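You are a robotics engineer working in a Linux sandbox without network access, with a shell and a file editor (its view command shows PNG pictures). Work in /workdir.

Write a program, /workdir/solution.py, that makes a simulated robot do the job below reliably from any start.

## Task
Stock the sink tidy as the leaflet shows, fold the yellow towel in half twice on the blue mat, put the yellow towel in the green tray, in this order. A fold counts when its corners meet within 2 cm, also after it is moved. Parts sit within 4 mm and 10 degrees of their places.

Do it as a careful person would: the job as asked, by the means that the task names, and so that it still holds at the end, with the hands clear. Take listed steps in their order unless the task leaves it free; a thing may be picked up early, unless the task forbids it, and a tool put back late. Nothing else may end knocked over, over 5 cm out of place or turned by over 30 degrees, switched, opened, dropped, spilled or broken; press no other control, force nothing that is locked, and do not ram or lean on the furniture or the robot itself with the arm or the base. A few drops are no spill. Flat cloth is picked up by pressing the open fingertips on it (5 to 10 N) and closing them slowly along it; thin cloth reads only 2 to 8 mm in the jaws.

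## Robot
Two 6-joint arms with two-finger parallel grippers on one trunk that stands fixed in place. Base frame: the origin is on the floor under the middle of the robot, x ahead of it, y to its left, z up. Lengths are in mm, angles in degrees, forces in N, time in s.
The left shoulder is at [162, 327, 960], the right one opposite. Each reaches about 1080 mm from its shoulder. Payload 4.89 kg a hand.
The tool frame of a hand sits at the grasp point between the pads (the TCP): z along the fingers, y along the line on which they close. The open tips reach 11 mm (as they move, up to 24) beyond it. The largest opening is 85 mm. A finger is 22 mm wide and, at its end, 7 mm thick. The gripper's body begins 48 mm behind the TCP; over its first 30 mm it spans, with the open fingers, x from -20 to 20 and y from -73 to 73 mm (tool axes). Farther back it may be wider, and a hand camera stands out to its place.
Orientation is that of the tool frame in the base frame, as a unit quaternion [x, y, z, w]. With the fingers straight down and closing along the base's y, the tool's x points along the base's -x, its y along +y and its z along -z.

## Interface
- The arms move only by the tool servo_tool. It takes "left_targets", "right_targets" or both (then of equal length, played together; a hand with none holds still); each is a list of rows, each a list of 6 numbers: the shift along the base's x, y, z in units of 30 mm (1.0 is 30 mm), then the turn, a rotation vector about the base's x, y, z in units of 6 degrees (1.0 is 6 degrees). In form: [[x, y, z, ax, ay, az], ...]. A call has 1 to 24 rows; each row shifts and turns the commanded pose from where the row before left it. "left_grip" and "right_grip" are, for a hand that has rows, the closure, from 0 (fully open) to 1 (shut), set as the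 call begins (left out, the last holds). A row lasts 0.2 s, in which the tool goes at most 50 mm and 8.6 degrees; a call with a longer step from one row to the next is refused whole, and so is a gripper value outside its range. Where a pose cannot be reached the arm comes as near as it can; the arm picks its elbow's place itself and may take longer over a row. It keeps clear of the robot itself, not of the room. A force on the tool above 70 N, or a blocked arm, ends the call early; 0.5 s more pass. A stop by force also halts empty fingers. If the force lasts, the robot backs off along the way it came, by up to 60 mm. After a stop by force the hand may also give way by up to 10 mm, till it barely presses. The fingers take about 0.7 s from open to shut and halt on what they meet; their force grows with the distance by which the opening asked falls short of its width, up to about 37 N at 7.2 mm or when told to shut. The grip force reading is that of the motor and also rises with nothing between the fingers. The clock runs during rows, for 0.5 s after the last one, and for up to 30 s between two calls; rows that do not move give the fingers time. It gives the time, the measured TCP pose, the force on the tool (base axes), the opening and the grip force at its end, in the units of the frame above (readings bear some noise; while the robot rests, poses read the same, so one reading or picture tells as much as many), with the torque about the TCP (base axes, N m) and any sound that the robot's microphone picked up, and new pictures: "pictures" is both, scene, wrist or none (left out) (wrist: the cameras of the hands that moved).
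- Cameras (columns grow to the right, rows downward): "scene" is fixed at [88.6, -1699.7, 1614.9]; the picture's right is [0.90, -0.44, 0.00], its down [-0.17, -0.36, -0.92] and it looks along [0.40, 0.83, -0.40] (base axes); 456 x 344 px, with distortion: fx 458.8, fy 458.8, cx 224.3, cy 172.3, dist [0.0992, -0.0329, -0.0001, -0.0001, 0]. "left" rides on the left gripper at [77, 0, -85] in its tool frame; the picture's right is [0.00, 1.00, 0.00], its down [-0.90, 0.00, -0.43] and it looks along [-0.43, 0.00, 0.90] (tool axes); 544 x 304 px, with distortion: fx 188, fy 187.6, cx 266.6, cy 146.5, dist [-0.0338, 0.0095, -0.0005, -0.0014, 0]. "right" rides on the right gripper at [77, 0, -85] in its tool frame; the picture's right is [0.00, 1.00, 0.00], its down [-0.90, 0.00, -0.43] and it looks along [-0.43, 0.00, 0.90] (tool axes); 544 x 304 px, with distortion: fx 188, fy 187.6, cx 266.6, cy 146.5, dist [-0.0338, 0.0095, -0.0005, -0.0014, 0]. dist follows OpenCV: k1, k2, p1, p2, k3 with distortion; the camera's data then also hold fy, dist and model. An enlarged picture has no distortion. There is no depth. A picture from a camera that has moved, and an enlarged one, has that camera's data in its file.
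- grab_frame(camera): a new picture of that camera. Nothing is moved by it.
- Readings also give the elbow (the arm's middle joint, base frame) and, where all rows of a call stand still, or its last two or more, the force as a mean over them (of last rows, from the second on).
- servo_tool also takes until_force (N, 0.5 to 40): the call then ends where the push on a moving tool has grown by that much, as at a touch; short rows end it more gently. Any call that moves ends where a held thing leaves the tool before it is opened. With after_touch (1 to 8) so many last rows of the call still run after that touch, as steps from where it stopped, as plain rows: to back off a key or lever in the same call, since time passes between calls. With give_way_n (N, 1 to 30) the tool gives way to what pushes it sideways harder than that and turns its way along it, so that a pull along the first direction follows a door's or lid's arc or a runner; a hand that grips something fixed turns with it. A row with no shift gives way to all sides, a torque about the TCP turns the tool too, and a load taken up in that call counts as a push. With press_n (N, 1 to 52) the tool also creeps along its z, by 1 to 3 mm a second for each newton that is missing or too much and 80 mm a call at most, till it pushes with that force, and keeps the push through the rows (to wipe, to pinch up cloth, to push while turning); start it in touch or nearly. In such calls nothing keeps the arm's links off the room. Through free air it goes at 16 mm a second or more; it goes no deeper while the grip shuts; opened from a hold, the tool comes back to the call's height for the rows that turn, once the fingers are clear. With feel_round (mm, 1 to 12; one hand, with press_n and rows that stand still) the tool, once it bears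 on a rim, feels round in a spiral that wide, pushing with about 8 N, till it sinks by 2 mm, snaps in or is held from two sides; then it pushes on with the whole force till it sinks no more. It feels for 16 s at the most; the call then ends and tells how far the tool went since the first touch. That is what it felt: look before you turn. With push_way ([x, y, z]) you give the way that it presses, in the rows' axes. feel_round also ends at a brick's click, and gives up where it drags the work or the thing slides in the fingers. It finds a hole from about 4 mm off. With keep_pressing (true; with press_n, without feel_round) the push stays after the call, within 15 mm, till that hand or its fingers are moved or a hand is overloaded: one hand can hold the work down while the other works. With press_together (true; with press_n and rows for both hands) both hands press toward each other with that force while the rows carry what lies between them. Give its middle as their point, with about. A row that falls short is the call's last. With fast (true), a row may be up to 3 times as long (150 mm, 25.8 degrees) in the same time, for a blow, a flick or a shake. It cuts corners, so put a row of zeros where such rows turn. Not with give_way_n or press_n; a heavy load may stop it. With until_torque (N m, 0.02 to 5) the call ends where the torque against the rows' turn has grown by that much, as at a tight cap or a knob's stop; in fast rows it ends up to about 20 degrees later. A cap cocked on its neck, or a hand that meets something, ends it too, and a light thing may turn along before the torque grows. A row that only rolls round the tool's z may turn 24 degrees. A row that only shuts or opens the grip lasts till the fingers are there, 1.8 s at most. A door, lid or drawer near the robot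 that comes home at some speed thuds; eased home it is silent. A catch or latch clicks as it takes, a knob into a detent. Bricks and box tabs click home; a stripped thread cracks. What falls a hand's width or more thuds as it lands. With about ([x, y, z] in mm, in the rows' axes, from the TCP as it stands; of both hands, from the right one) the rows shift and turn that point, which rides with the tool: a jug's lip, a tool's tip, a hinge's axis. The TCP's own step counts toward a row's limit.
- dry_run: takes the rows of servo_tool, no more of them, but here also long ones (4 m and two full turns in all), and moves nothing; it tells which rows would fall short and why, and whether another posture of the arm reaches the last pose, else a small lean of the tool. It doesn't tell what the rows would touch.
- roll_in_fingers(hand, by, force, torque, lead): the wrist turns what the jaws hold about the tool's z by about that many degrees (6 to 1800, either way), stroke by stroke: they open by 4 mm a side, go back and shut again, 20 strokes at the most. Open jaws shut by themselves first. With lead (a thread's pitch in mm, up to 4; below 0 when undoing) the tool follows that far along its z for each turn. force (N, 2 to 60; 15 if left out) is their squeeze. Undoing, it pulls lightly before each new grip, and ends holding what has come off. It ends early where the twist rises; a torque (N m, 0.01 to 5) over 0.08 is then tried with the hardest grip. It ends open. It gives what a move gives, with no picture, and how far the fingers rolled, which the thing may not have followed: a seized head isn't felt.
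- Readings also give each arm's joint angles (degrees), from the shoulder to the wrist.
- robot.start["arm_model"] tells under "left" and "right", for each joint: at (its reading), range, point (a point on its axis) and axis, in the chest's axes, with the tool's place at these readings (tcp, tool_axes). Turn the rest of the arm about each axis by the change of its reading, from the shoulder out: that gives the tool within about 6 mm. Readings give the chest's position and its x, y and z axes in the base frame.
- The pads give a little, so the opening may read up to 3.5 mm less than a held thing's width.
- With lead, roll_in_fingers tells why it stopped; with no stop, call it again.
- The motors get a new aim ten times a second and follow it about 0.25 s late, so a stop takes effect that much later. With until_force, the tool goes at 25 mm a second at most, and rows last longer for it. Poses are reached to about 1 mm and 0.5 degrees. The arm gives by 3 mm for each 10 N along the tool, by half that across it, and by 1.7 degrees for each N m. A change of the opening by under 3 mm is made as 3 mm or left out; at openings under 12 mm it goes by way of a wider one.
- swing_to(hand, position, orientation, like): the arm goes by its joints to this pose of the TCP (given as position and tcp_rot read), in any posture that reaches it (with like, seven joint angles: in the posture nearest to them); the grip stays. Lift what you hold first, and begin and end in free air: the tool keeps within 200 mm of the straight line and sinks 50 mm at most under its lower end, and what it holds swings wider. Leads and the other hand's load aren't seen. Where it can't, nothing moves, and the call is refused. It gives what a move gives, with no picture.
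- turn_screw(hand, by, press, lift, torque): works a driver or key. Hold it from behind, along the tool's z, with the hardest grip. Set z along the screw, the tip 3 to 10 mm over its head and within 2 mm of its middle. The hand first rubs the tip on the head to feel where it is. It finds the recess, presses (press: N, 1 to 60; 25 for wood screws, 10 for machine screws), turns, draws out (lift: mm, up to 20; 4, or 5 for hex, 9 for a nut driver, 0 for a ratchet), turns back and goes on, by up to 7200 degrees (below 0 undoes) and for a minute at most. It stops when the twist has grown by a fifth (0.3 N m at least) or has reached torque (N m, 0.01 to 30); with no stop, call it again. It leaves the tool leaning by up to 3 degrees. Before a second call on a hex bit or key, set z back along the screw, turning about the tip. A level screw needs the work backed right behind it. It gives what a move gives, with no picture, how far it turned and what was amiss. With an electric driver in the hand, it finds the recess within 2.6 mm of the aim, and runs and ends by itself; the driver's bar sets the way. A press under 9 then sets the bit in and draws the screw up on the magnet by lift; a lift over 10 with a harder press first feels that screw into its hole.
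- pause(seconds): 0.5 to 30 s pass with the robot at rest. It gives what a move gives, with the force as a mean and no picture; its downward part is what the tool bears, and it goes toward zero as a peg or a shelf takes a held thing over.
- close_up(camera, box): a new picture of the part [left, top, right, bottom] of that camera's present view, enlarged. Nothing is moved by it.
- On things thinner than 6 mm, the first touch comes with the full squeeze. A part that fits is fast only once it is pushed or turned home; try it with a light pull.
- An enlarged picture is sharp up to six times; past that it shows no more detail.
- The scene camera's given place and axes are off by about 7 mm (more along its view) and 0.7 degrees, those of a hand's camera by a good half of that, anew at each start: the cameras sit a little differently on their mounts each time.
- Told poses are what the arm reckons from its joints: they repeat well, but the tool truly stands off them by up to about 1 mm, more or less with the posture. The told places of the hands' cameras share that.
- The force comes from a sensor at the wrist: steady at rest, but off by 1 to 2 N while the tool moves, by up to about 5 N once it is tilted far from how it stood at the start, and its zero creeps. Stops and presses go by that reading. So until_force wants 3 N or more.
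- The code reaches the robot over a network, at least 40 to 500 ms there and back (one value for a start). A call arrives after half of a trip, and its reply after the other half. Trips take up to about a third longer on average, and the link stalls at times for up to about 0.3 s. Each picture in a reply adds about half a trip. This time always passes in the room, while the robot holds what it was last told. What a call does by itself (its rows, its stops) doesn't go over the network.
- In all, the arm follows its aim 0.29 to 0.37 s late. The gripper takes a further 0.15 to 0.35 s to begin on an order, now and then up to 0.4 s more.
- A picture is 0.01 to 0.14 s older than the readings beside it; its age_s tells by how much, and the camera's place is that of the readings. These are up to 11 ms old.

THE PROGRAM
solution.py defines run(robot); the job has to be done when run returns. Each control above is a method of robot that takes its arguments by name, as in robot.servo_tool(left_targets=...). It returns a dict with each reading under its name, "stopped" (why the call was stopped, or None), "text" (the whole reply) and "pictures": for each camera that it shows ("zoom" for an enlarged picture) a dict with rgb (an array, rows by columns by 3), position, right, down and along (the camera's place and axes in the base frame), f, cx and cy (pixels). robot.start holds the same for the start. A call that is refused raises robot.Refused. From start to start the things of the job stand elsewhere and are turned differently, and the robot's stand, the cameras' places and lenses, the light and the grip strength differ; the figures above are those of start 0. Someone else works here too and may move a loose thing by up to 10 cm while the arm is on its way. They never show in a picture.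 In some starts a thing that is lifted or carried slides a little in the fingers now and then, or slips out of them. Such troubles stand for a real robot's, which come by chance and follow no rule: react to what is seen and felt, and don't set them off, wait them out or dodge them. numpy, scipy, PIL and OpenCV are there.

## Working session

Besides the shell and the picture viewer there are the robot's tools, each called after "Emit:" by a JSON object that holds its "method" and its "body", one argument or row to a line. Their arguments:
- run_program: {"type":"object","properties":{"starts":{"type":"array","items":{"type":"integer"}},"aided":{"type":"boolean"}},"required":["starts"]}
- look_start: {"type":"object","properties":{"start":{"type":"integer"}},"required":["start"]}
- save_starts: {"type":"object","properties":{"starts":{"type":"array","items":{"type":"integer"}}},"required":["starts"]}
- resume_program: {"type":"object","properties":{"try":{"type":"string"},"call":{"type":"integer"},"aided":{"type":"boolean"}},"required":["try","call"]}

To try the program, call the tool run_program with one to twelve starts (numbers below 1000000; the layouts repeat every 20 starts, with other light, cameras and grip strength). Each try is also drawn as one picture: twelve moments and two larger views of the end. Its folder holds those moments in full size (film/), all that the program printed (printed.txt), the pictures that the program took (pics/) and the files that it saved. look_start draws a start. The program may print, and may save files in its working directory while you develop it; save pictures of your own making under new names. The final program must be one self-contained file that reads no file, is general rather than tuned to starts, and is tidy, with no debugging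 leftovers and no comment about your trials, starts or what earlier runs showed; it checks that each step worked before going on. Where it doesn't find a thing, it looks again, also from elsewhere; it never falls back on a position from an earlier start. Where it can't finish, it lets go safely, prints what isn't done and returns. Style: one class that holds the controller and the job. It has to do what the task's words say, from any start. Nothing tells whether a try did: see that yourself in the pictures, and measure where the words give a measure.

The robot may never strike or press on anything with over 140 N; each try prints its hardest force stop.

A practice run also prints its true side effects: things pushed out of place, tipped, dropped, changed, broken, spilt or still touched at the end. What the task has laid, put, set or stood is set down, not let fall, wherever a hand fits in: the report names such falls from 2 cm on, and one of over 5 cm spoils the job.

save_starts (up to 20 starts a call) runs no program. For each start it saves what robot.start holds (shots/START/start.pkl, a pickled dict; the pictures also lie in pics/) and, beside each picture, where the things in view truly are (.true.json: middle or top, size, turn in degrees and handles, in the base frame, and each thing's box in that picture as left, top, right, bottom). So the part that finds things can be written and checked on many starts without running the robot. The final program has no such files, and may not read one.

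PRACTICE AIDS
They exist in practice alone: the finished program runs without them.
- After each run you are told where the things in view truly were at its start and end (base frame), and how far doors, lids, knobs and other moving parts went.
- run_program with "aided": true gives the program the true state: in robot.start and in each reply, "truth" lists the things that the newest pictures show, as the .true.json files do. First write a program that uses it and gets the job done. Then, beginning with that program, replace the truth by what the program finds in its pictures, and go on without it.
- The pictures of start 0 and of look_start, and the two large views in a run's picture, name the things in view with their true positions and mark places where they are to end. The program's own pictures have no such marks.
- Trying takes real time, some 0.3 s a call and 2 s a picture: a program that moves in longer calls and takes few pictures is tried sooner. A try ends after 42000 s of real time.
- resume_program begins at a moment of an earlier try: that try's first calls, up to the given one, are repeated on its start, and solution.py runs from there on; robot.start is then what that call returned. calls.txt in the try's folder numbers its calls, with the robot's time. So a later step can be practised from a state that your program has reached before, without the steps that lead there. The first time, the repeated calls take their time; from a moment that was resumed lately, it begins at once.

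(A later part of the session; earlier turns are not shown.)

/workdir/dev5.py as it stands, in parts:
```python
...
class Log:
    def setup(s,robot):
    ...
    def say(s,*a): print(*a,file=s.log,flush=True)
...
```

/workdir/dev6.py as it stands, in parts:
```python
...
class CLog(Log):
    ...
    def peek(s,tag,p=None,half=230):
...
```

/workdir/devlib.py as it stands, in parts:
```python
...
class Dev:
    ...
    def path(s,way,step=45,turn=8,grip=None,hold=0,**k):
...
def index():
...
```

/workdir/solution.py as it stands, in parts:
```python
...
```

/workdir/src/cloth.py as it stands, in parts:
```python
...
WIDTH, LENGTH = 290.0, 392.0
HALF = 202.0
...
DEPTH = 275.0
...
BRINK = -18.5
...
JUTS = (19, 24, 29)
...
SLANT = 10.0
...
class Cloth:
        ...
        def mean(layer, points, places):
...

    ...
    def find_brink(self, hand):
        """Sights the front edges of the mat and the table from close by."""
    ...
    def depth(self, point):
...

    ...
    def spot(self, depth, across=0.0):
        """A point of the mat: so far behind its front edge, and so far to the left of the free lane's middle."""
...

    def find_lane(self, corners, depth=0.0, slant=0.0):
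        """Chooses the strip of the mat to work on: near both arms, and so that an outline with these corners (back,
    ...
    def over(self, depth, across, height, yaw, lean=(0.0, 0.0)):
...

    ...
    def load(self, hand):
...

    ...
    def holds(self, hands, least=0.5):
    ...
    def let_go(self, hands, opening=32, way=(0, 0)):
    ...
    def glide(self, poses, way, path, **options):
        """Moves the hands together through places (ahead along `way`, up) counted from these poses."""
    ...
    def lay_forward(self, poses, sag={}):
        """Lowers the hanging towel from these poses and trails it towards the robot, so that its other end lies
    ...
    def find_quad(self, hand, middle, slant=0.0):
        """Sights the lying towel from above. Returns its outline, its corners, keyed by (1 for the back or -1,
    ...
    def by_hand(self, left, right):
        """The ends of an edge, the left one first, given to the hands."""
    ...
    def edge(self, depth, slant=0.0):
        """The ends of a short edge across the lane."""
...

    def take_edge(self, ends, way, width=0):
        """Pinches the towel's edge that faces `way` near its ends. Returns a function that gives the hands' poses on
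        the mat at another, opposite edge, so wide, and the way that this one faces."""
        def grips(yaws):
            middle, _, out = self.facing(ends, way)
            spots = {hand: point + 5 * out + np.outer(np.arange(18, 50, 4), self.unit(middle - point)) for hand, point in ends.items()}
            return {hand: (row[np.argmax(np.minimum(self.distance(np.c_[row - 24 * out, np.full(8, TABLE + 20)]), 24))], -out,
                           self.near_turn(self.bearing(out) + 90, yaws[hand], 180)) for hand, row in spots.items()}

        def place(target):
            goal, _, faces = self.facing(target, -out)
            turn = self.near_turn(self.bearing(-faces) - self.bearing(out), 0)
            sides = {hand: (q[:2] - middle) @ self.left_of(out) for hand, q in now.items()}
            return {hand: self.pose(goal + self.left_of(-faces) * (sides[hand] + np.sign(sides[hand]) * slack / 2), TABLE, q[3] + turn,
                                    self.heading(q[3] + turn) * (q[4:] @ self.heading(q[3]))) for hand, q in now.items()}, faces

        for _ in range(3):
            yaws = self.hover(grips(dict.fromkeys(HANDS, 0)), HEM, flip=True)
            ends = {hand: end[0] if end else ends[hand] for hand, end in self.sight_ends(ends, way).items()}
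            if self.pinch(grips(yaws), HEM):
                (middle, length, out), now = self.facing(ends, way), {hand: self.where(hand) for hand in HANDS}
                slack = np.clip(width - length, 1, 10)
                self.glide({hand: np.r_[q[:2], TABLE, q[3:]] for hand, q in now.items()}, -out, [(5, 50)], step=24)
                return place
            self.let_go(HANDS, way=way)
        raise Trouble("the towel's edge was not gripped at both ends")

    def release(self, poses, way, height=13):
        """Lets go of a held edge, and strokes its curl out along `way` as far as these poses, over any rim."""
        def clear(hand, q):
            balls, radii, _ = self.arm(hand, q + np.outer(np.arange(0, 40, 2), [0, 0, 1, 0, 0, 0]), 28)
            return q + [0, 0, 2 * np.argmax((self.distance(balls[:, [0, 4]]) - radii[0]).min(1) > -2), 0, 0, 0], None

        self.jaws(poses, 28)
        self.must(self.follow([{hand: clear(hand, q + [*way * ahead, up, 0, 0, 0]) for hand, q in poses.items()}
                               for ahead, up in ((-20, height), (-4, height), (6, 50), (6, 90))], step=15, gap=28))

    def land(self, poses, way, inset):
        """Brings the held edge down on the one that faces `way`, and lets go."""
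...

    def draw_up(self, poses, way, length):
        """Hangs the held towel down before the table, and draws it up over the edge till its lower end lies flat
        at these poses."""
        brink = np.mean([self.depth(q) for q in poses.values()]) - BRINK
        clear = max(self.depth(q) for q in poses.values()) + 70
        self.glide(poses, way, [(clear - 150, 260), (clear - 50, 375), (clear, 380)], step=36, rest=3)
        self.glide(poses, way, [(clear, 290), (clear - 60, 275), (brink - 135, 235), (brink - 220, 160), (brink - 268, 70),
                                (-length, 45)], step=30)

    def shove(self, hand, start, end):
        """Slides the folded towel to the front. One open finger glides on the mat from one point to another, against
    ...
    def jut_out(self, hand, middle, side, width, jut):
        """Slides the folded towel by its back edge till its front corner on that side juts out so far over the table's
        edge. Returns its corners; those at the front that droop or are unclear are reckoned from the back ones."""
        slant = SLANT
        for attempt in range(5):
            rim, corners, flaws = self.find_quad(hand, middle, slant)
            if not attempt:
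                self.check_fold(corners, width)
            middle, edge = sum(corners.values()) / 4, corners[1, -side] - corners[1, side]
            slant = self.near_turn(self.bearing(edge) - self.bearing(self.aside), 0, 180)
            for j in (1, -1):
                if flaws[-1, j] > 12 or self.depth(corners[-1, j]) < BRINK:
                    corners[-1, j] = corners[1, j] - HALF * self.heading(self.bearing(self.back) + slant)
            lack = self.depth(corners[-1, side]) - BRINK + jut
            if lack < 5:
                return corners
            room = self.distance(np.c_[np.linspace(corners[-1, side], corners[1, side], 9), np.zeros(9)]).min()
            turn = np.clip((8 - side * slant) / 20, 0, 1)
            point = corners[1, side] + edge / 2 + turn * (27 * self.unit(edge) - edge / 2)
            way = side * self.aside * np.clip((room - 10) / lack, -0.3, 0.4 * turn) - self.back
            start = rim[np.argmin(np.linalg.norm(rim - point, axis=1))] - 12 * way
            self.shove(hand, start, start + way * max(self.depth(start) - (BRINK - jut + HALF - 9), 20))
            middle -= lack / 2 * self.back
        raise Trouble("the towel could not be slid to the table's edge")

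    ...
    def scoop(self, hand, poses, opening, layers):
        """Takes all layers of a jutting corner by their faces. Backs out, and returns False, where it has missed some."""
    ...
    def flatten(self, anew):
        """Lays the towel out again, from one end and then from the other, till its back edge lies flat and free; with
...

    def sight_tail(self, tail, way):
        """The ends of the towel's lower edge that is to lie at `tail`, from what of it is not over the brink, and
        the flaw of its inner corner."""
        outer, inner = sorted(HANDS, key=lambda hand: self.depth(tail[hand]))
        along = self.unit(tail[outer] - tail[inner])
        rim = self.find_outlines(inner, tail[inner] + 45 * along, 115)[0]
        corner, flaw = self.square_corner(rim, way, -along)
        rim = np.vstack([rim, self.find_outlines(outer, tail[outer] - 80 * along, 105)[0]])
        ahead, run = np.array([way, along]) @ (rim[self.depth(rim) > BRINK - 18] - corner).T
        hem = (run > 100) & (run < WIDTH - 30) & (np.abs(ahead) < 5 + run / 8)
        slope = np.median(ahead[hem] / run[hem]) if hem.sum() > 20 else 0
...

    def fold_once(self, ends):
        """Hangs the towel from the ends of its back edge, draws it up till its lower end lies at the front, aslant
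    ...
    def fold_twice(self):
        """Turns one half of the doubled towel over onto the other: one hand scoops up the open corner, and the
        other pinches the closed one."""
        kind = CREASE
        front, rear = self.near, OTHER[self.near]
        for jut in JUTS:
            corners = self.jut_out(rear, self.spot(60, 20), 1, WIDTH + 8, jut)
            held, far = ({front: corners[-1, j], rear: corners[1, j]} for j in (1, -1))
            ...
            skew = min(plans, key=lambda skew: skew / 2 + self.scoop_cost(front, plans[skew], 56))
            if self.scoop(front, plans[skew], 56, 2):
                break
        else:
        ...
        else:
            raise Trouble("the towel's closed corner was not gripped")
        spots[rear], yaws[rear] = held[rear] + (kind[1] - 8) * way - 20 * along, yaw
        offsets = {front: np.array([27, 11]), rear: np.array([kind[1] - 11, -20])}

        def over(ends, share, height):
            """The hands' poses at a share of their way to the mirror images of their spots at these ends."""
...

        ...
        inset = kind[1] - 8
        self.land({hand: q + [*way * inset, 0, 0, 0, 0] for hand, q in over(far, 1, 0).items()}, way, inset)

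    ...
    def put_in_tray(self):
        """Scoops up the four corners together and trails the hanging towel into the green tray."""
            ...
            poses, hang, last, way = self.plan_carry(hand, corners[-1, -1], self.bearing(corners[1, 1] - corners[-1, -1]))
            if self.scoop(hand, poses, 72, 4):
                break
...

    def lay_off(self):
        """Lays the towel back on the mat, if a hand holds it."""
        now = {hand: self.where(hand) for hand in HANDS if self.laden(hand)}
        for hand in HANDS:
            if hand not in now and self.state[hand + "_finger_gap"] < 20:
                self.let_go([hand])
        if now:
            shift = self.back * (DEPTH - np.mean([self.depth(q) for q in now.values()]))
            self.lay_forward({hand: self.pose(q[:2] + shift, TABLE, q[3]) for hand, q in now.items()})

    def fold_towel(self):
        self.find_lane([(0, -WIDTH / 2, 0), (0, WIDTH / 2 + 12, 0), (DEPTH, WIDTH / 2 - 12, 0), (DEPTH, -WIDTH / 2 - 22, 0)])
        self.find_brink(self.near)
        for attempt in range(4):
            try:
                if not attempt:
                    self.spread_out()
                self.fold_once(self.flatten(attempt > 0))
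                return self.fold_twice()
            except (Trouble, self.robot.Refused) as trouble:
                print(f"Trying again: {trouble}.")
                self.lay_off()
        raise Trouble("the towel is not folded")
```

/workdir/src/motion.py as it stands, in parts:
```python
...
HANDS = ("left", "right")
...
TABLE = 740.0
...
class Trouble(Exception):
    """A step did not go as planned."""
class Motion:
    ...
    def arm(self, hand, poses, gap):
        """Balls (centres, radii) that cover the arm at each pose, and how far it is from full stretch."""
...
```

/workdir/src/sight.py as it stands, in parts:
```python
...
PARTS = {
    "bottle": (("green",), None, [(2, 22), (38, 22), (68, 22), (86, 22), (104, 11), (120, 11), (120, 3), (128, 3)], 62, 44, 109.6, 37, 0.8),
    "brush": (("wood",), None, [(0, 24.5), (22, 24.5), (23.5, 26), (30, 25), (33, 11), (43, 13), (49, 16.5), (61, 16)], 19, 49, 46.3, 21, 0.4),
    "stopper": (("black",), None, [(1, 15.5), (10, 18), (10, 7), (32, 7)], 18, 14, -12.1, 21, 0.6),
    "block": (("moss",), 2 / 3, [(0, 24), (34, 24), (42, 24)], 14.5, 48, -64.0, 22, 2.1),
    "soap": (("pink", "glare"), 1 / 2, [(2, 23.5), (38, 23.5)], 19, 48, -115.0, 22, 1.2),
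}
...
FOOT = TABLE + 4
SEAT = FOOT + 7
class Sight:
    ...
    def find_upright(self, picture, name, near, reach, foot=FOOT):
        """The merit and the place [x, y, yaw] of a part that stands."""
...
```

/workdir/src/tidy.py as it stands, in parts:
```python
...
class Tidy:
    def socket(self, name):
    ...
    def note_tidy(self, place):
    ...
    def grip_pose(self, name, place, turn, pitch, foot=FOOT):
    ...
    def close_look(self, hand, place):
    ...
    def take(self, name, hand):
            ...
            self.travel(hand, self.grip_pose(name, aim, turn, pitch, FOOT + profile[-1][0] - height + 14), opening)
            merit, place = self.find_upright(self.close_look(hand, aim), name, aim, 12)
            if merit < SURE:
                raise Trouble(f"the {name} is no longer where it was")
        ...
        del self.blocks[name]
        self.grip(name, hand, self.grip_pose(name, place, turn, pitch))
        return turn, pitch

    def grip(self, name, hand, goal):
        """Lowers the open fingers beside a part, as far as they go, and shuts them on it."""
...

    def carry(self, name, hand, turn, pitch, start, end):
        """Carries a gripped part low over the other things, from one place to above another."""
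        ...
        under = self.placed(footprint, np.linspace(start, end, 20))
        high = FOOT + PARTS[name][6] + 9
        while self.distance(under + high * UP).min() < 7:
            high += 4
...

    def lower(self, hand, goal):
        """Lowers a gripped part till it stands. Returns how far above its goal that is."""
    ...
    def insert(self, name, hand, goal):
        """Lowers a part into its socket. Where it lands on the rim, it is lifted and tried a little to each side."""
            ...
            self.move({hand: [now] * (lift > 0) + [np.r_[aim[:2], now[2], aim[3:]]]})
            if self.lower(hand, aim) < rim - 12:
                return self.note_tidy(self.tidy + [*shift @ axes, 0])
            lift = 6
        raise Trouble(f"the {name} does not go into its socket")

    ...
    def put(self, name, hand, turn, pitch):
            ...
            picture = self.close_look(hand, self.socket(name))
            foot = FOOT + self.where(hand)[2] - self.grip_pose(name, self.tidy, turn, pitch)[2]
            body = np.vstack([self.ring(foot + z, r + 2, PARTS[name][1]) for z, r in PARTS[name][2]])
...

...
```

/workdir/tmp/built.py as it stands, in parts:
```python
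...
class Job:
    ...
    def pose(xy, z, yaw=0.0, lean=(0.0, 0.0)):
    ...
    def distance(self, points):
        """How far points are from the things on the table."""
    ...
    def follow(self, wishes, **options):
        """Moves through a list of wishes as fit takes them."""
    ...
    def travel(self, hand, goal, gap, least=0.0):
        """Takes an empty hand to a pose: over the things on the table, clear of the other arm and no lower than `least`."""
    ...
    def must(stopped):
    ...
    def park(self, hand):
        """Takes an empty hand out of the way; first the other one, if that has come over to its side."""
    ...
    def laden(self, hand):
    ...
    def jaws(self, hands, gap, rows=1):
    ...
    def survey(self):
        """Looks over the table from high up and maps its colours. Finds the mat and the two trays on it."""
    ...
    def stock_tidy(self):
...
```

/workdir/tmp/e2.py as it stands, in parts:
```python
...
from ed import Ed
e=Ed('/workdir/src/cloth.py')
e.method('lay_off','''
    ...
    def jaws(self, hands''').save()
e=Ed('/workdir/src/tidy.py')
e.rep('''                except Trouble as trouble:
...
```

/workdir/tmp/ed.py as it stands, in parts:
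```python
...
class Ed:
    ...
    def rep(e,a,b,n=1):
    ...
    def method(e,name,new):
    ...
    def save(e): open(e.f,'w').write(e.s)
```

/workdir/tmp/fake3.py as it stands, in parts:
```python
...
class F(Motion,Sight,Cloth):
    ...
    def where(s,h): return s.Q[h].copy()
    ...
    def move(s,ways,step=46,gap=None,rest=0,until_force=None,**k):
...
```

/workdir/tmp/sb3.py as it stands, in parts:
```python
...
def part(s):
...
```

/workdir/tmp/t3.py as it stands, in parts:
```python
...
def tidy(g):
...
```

```bash
cd /workdir && cp src/cloth.py tmp/cloth_N6.py && cp src/tidy.py tmp/tidy_N6.py && cat tmp/ed.py && cat > tmp/e1.py <<'E'
import sys; sys.path.insert(0,'tmp')
from ed import Ed
e=Ed('src/cloth.py')
s=open('src/cloth.py').read()
a=s.index('    def release(self'); b=s.index('    def draw_up(self')
s=s[:a]+'''    def land(self, poses, way, inset, lofty=None):
        """Brings the held edge down on the one that faces `way`, lets go and strokes its curl out, over any rim. A hand
        on a lofty pile strokes higher, or it would drag the towel along."""
        def clear(hand, ahead, up):
            q = poses[hand] + [*way * ahead, up + 9 * (hand == lofty), 0, 0, 0]
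            balls, radii, _ = self.arm(hand, q + np.outer(np.arange(0, 40, 2), [0, 0, 1, 0, 0, 0]), 28)
            return q + [0, 0, 2 * np.argmax((self.distance(balls[:, [0, 4]]) - radii[0]).min(1) > -2), 0, 0, 0], None

        self.glide(poses, way, [(-inset - 8, 27), (-inset, 13)], step=16, rest=1)
        self.jaws(poses, 28)
        stroke = (2 - inset, 13), (-20, 13), (-4, 12), (6, 50), (6, 90)
        self.must(self.follow([{hand: clear(hand, *place) for hand in poses} for place in stroke], step=15, gap=28))

'''+s[b:]
open('src/cloth.py','w').write(s)
e=Ed('src/cloth.py')
e.rep('for hand, q in over(far, 1, 0).items()}, way, inset)','for hand, q in over(far, 1, 0).items()}, way, inset, front)')
e.rep('''        slant = SLANT
        for attempt in range(5):''','''        slant, goal = SLANT, BRINK - jut + HALF - 9
        for attempt in range(5):''')
e.rep('''            self.shove(hand, start, start + way * max(self.depth(start) - (BRINK - jut + HALF - 9), 20))''','''            goal -= min(lack, 12) * (attempt > 0)
            self.shove(hand, start, start + way * max(self.depth(start) - goal, 20))''')
e.method('scoop','''    def scoop(self, hand, poses, opening, least):
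        """Takes all layers of a jutting corner by their faces. Backs out, and returns False, where the jaws hold less
        than they should."""
        self.travel(hand, poses[0], opening, TABLE + 70)
        self.must(self.move({hand: poses[1:3]}, step=15))
        self.must(self.move({hand: poses[3:]}, step=9, rest=1))
        self.jaws([hand], 0, rows=3)
        return self.holds([hand], least) or self.back_out(hand, poses, opening)

    def back_out(self, hand, poses, opening):
        self.jaws([hand], opening)
        self.must(self.move({hand: poses[-2::-1]}, step=15))
        return False
''')
e.rep('if self.scoop(front, plans[skew], 56, 2):','if self.scoop(front, plans[skew], 56, 2.0):')
e.rep('''        for jut in JUTS:
            corners = self.jut_out(rear''','''        for jut in JUTS[:2]:
            corners = self.jut_out(rear''')
e.rep('if self.scoop(hand, poses, 72, 4):','if self.scoop(hand, poses, 72, 3.2):')
e.rep('''        else:
            raise Trouble("the towel's closed corner was not gripped")''','''        else:
            self.back_out(front, plans[skew], 56)
            raise Trouble("the towel's closed corner was not gripped")''')
e.rep('''    def take_edge(self, ends, way, width=0):
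        """Pinches the towel's edge that faces `way` near its ends. Returns a function that gives the hands' poses on
        the mat at another, opposite edge, so wide, and the way that this one faces."""''','''    def take_edge(self, ends, way, width=0, inset=-5):
        """Pinches the towel near the ends of its edge that faces `way`, from so far inside. Returns a function that
        gives the hands' poses on the mat at another, opposite edge, so wide, and the way that this one faces."""''')
e.rep('point + 5 * out + np.outer','point - inset * out + np.outer')
e.rep('''    def sight_tail(self''','''    def unfold(self):
        """Opens a first fold that is amiss: hangs the towel from its top layer, and lays it down again."""
        corners = self.find_quad("right", self.spot(70), SLANT)[1]
        self.find_open_lane()
        place = self.take_edge(self.by_hand(corners[-1, 1], corners[-1, -1]), -self.back, inset=62)
        self.lay_forward(place(self.edge(DEPTH))[0], dict.fromkeys(HANDS, 62))

    def sight_tail(self''')
e.method('lay_off','''    def lay_off(self):
        """Lays the towel back on the mat, if a hand holds it. Returns whether one did."""
        now = {hand: self.where(hand) for hand in HANDS if self.laden(hand)}
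        for hand in HANDS:
            if hand not in now and self.state[hand + "_finger_gap"] < 20:
                self.let_go([hand])
        if now:
            shift = self.back * (DEPTH - np.mean([self.depth(q) for q in now.values()]))
            try:
                self.lay_forward({hand: self.pose(q[:2] + shift, TABLE, q[3]) for hand, q in now.items()})
            except (Trouble, self.robot.Refused):
                self.follow([{hand: (self.over(120, (self.where(hand)[:2] - self.spot(0)) @ self.aside, 30, q[3])) for hand, q in now.items()}])
                self.let_go(now)
        return bool(now)

    def find_open_lane(self):
        self.find_lane([(0, -WIDTH / 2, 0), (0, WIDTH / 2 + 12, 0), (DEPTH, WIDTH / 2 - 12, 0), (DEPTH, -WIDTH / 2 - 22, 0)])
''')
e.method('fold_towel','''    def fold_towel(self):
        self.find_open_lane()
        self.find_brink(self.near)
        opening, anew = self.spread_out, False
        for _ in range(4):
            halved = False
            try:
                if opening:
                    opening()
                self.fold_once(self.flatten(anew))
                halved = True
                return self.fold_twice()
            except (Trouble, self.robot.Refused) as trouble:
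                print(f"Trying again: {trouble}.")
                laid = self.lay_off()
                opening, anew = self.unfold if halved and not laid else None, not (halved or laid)
        raise Trouble("the towel is not folded")
''')
e.save()
t=Ed('src/tidy.py')
t.rep('''            merit, place = self.find_upright(self.close_look(hand, aim), name, aim, 12)
''','''            foot = SEAT if np.linalg.norm((aim - self.socket(name))[:2]) < 12 else FOOT
            merit, place = self.find_upright(self.close_look(hand, aim), name, aim, 12, foot)
''')
t.rep('self.grip(name, hand, self.grip_pose(name, place, turn, pitch))','self.grip(name, hand, self.grip_pose(name, place, turn, pitch, foot))')
t.rep('''        high = FOOT + PARTS[name][6] + 9
''','''        high = FOOT + max(min(PARTS[name][6] + 15, 49), self.lift(name, hand, turn, pitch) + 12)
''')
t.rep('''    def carry(self''','''    def lift(self, name, hand, turn, pitch):
        """How far above the tray's floor the hand holds a part."""
        return self.where(hand)[2] - self.grip_pose(name, self.tidy, turn, pitch)[2]

    def carry(self''')
t.rep('foot = FOOT + self.where(hand)[2] - self.grip_pose(name, self.tidy, turn, pitch)[2]','foot = FOOT + self.lift(name, hand, turn, pitch)')
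t.rep('''            if self.lower(hand, aim) < rim - 12:
                return self.note_tidy(self.tidy + [*shift @ axes, 0])
''','''            height = self.lower(hand, aim)
            if height < rim - 12:
                return self.note_tidy(self.tidy + [*shift @ axes, 0])
            if height > rim + 1:
                raise Trouble(f"the {name} has slid in the fingers")
''')
t.save()
g=Ed('src/sight.py'); g.rep('-64.0, 22, 2.1)','-64.0, 22, 1.5)'); g.rep('-115.0, 22, 1.2)','-115.0, 22, 0.6)'); g.save()
E
python3 tmp/e1.py && grep -n "release" src/*.py dev*.py | head; python3 -c "
import sys; sys.path.insert(0,'src'); import job"; cat tmp/fake3.py | head -60
```

```text
import re
class Ed:
    def __init__(e,f): e.f=f; e.s=open(f).read()
    def rep(e,a,b,n=1):
        assert e.s.count(a)==n,(e.s.count(a),a); e.s=e.s.replace(a,b); return e
    def method(e,name,new):
        m=re.search(r'    def '+name+r'\(.*?(?=\n    (?:def |@static)|\Z)',e.s,re.S); e.s=e.s[:m.start()]+new.strip('\n')+'\n'+e.s[m.end():]; return e
    def save(e): open(e.f,'w').write(e.s)
dev2.py:45:    def release(s,hs,op=30,up=70):
# kinematic check of the cloth pipeline
import sys; sys.path[:0]=['/workdir','/workdir/src']
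from cloth import *
import pickle,os
LAY=pickle.load(open('/workdir/tmp/layouts.pkl','rb'))
I=lambda a: np.round(a).astype(int).tolist()
class F(Motion,Sight,Cloth):
    def __init__(s,n,var=0):
        L=s.L=LAY[n]; s.var=var; short=n in(3,6,18); t=L['white sink tidy']; c=np.array(t['centre'][:2]); side=-s.heading(t['yaw']); g=L['linen tray']
        s.C=np.array(L['yellow towel']['own_corners'])
        s.back=np.array([0,1.]) if short else np.array([1.,0]); s.aside=np.array([-s.back[1],s.back[0]]); s.near='right' if short else 'left'; s.origin=np.array([715,-230.]) if short else np.array([620,L['yellow towel']['centre'][1]+13])
        s.blocks={'brown tray':(c+side*50,t['yaw'],(190,330),752),'tidy':(c,t['yaw'],(64,282),766),'soap':(c-s.heading(t['yaw']+90)*88,t['yaw'],(48,80),793),'brush':(c+s.heading(t['yaw']+90)*46,t['yaw'],(47,47),812),'bottle':(c+s.heading(t['yaw']+90)*110,t['yaw'],(46,46),880),'green tray':(np.array(g['top'][:2]),g['yaw']+90,(272,207),768)}
        for k,(d,h) in enumerate(((425,60),(450,120),(480,190),(510,270))): s.blocks[k]=(s.origin+s.back*(d+150),s.bearing(s.back),(300,1200),TABLE+h)
        s.Q={h:s.pose((430,470*SIDE[h]),1090) for h in HANDS}; s.state={h+k:v for h in HANDS for k,v in (('_finger_gap',4.5),('_grasp_force',30),('_ft_force',[0,0,0]),('_wrist_torque',[0,0,0]))}; s.mounts={h:(0,1) for h in HANDS}; s.bad=[]; s.t=0; s.nc=0; s.no=0; s.all=[]
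    def where(s,h): return s.Q[h].copy()
    def servo(s,**k):
        s.t+=0.8+0.2*max(len(v) for v in k.values() if isinstance(v,list))
        for h in HANDS:
            if h+'_targets' in k:
                r=np.sum(k[h+'_targets'],0); s.Q[h]=s.Q[h]+[*(r[:3]*30+TIP*np.radians(6)*np.array([-r[4],r[3],0])),0,-r[4]*6,r[3]*6]
                s.state[h+'_ft_force']=[0,0,10*('press_n' in k)]
        return {'stopped':None}
    def move(s,ways,step=46,gap=None,rest=0,until_force=None,**k):
        if until_force: ways={h:[s.Q[h]+(w[0]-s.Q[h])*.55] for h,w in ways.items()}
        P=s.spread(ways,step); n=len(next(iter(P.values()))); g=gap if gap is not None else 4 if sys._getframe(2).f_code.co_name=='glide' else 30; s.t+=0.2*(n+rest)+0.6
        w=[(h[0],I([x.min() for x in s.room(h,P[h],g)])) for h in P]; ap=s.apart(*[P[h] if h in P else np.repeat(s.where(h)[None],n,0) for h in HANDS],g).min()
        f=sys._getframe(1); who=[]
        while f.f_code.co_name not in('fold_towel','<module>'): who.append(f.f_code.co_name); f=f.f_back
        why=[]
        for h in P:
            B,R,_=s.arm(h,P[h],g); keep=s.blocks
            for k in keep:
                s.blocks={k:keep[k]}; d=(s.distance(B[:,:-10])-R[:-10]).min(0)
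                if d.min()<3: why.append((h[0],k,int(d.argmin())))
            s.blocks=keep
        rec=('/'.join(who[::-1][-3:]),{h[0]:I(ways[h][-1]) for h in ways},[x[1] for x in w],round(ap),why); s.all.append(rec)
        if (min(min(x[1]) for x in w)<3 and not(who[0]=='scoop' and not why and w[0][1][1]>3)) or ap<5: s.bad.append(rec)
        for h in ways: s.Q[h]=np.array(ways[h][-1]); s.state[h+'_ft_force']=[0,0,0]
    def look(s,*a,**k): return None
    def calibrate(s,h): pass
    variant=eval(os.environ.get('V','0,56'))
    def snap(s,*a): return (0,0),1
    def margin(s,*a): return 0
    def check_fold(s,*a): pass
    def look_down(s,*a): return None
    def find_corners(s,p,m,half):
        b=s.bearing(s.back); return [(1.7,np.r_[s.C[1,:2],b+161,b+249])]
    def tips_of(s,*a): return [(s.C[0,:2],s.bearing(s.back)+4,60)] 
    def shove(s,hand,a,b):
        super().shove(hand,a,b); c,n=s.heading(-int(os.environ.get('R',4))); u=s.unit(b-a); s.P=(s.P-a-12*u)@np.array([[c,n],[-n,c]])+b-5*u
    def find_lane(s,*a):
        super().find_lane(*a); s.lanes=getattr(s,'lanes',[])+[I(s.spot(140))]
    def plan_carry(s,*a):
        r=super().plan_carry(*a); B,R,_=s.arm('right',r[2]+[0,0,28,0,0,0],22); s.plan=(I(r[2]),'way',round(s.bearing(r[3])),'lean',round(np.hypot(*r[2][4:])),'scoop',round(s.bearing(r[0][-1,4:])-s.bearing(s.back)),'low',round((B[0,:,2]-R-FOOT)[[2,3,*range(6,len(R))]].min())); return r

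    def sight_tail(s,tail,way): return {h:p+way for h,p in tail.items()},0
    def find_outlines(s,hand,m,reach,whole=0):
        f=sys._getframe(2); who=f.f_code.co_name; s.no+=1
        box=lambda lo,hi,r,l: np.array([s.spot(*p) for p in ((lo,r),(lo,l),(hi,l),(hi,r))])
        if who=='flatten':
```

```bash
cd /workdir && sed -i 's/(-20, 13), (-4, 12), (6, 50)/(-20, 13), (-4, 13), (6, 50)/' src/cloth.py && python3 tmp/fake3.py 0 3 2>&1 | cut -c1-200 | tail -12; cat > tmp/sol_full.py <<'E'
import sys; sys.path.insert(0,'/workdir')
from dev6 import *
class Job(CLog,Motion,Sight,Tidy,Cloth):
    force=False
    def fold_twice(s):
        if s.force:
            s.force=False; s.find_quad('right',s.spot(60,20),SLANT); raise Trouble('forced')
        return super().fold_twice()
def run(robot):
    j=Job(); j.setup(robot); j.force=FORCE and int(robot.start['left_position'][0]*10)%4==0
    j.survey()
    try: j.stock_tidy()
    except Exception as e:
        j.say('FAIL',repr(e)[:80],traceback.format_exc()[-900:]); print('FAIL',repr(e)[:90]); j.park('left')
    try:
        j.fold_towel()
        j.put_in_tray()
    except Exception as e:
        j.say('FAIL',repr(e)[:80],traceback.format_exc()[-900:]); print('FAIL',repr(e)[:90])
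    j.peek('end')
FORCE=True
E
cp tmp/sol_full.py solution.py; python3 - <<'E'
import pickle,glob
for f in sorted(glob.glob('/workdir/runs/067*/001*.pkl')):
    print(f[18:26],pickle.load(open(f,'rb'))['state']['right_position'],end=' ')
E
```

```text
0 lane [[760, -126], [760, -165]] free 1 t 193 [44, 70, 72] ([796, -518, 744, -32, 27, 44], 'way', -122, 'lean', 52, 'scoop', 42, 'low', 27)
3 lane [[673, -90], [709, -90]] free 24 t 194 [45, 98, 104] ([1080, -24, 744, 51, 9, 31], 'way', -36, 'lean', 32, 'scoop', 12, 'low', 64)
start385 [534.1, -299.9, 1154.2] start386 [534.1, -299.7, 1154.1] start389 [534.1, -299.6, 1153.9] start395 [533.7, -300.3, 1154.1] start402 [534.1, -300.2, 1153.9] start404 [534.3, -300.2, 1152.9] start410 [534.2, -299.4, 1154.2] start412 [534.1, -300.1, 1154.0] start414 [533.8, -300.3, 1154.3] start416 [534.3, -300.0, 1153.2] start417 [534.1, -300.2, 1154.1] start418 [533.4, -300.5, 1154.0] 
```

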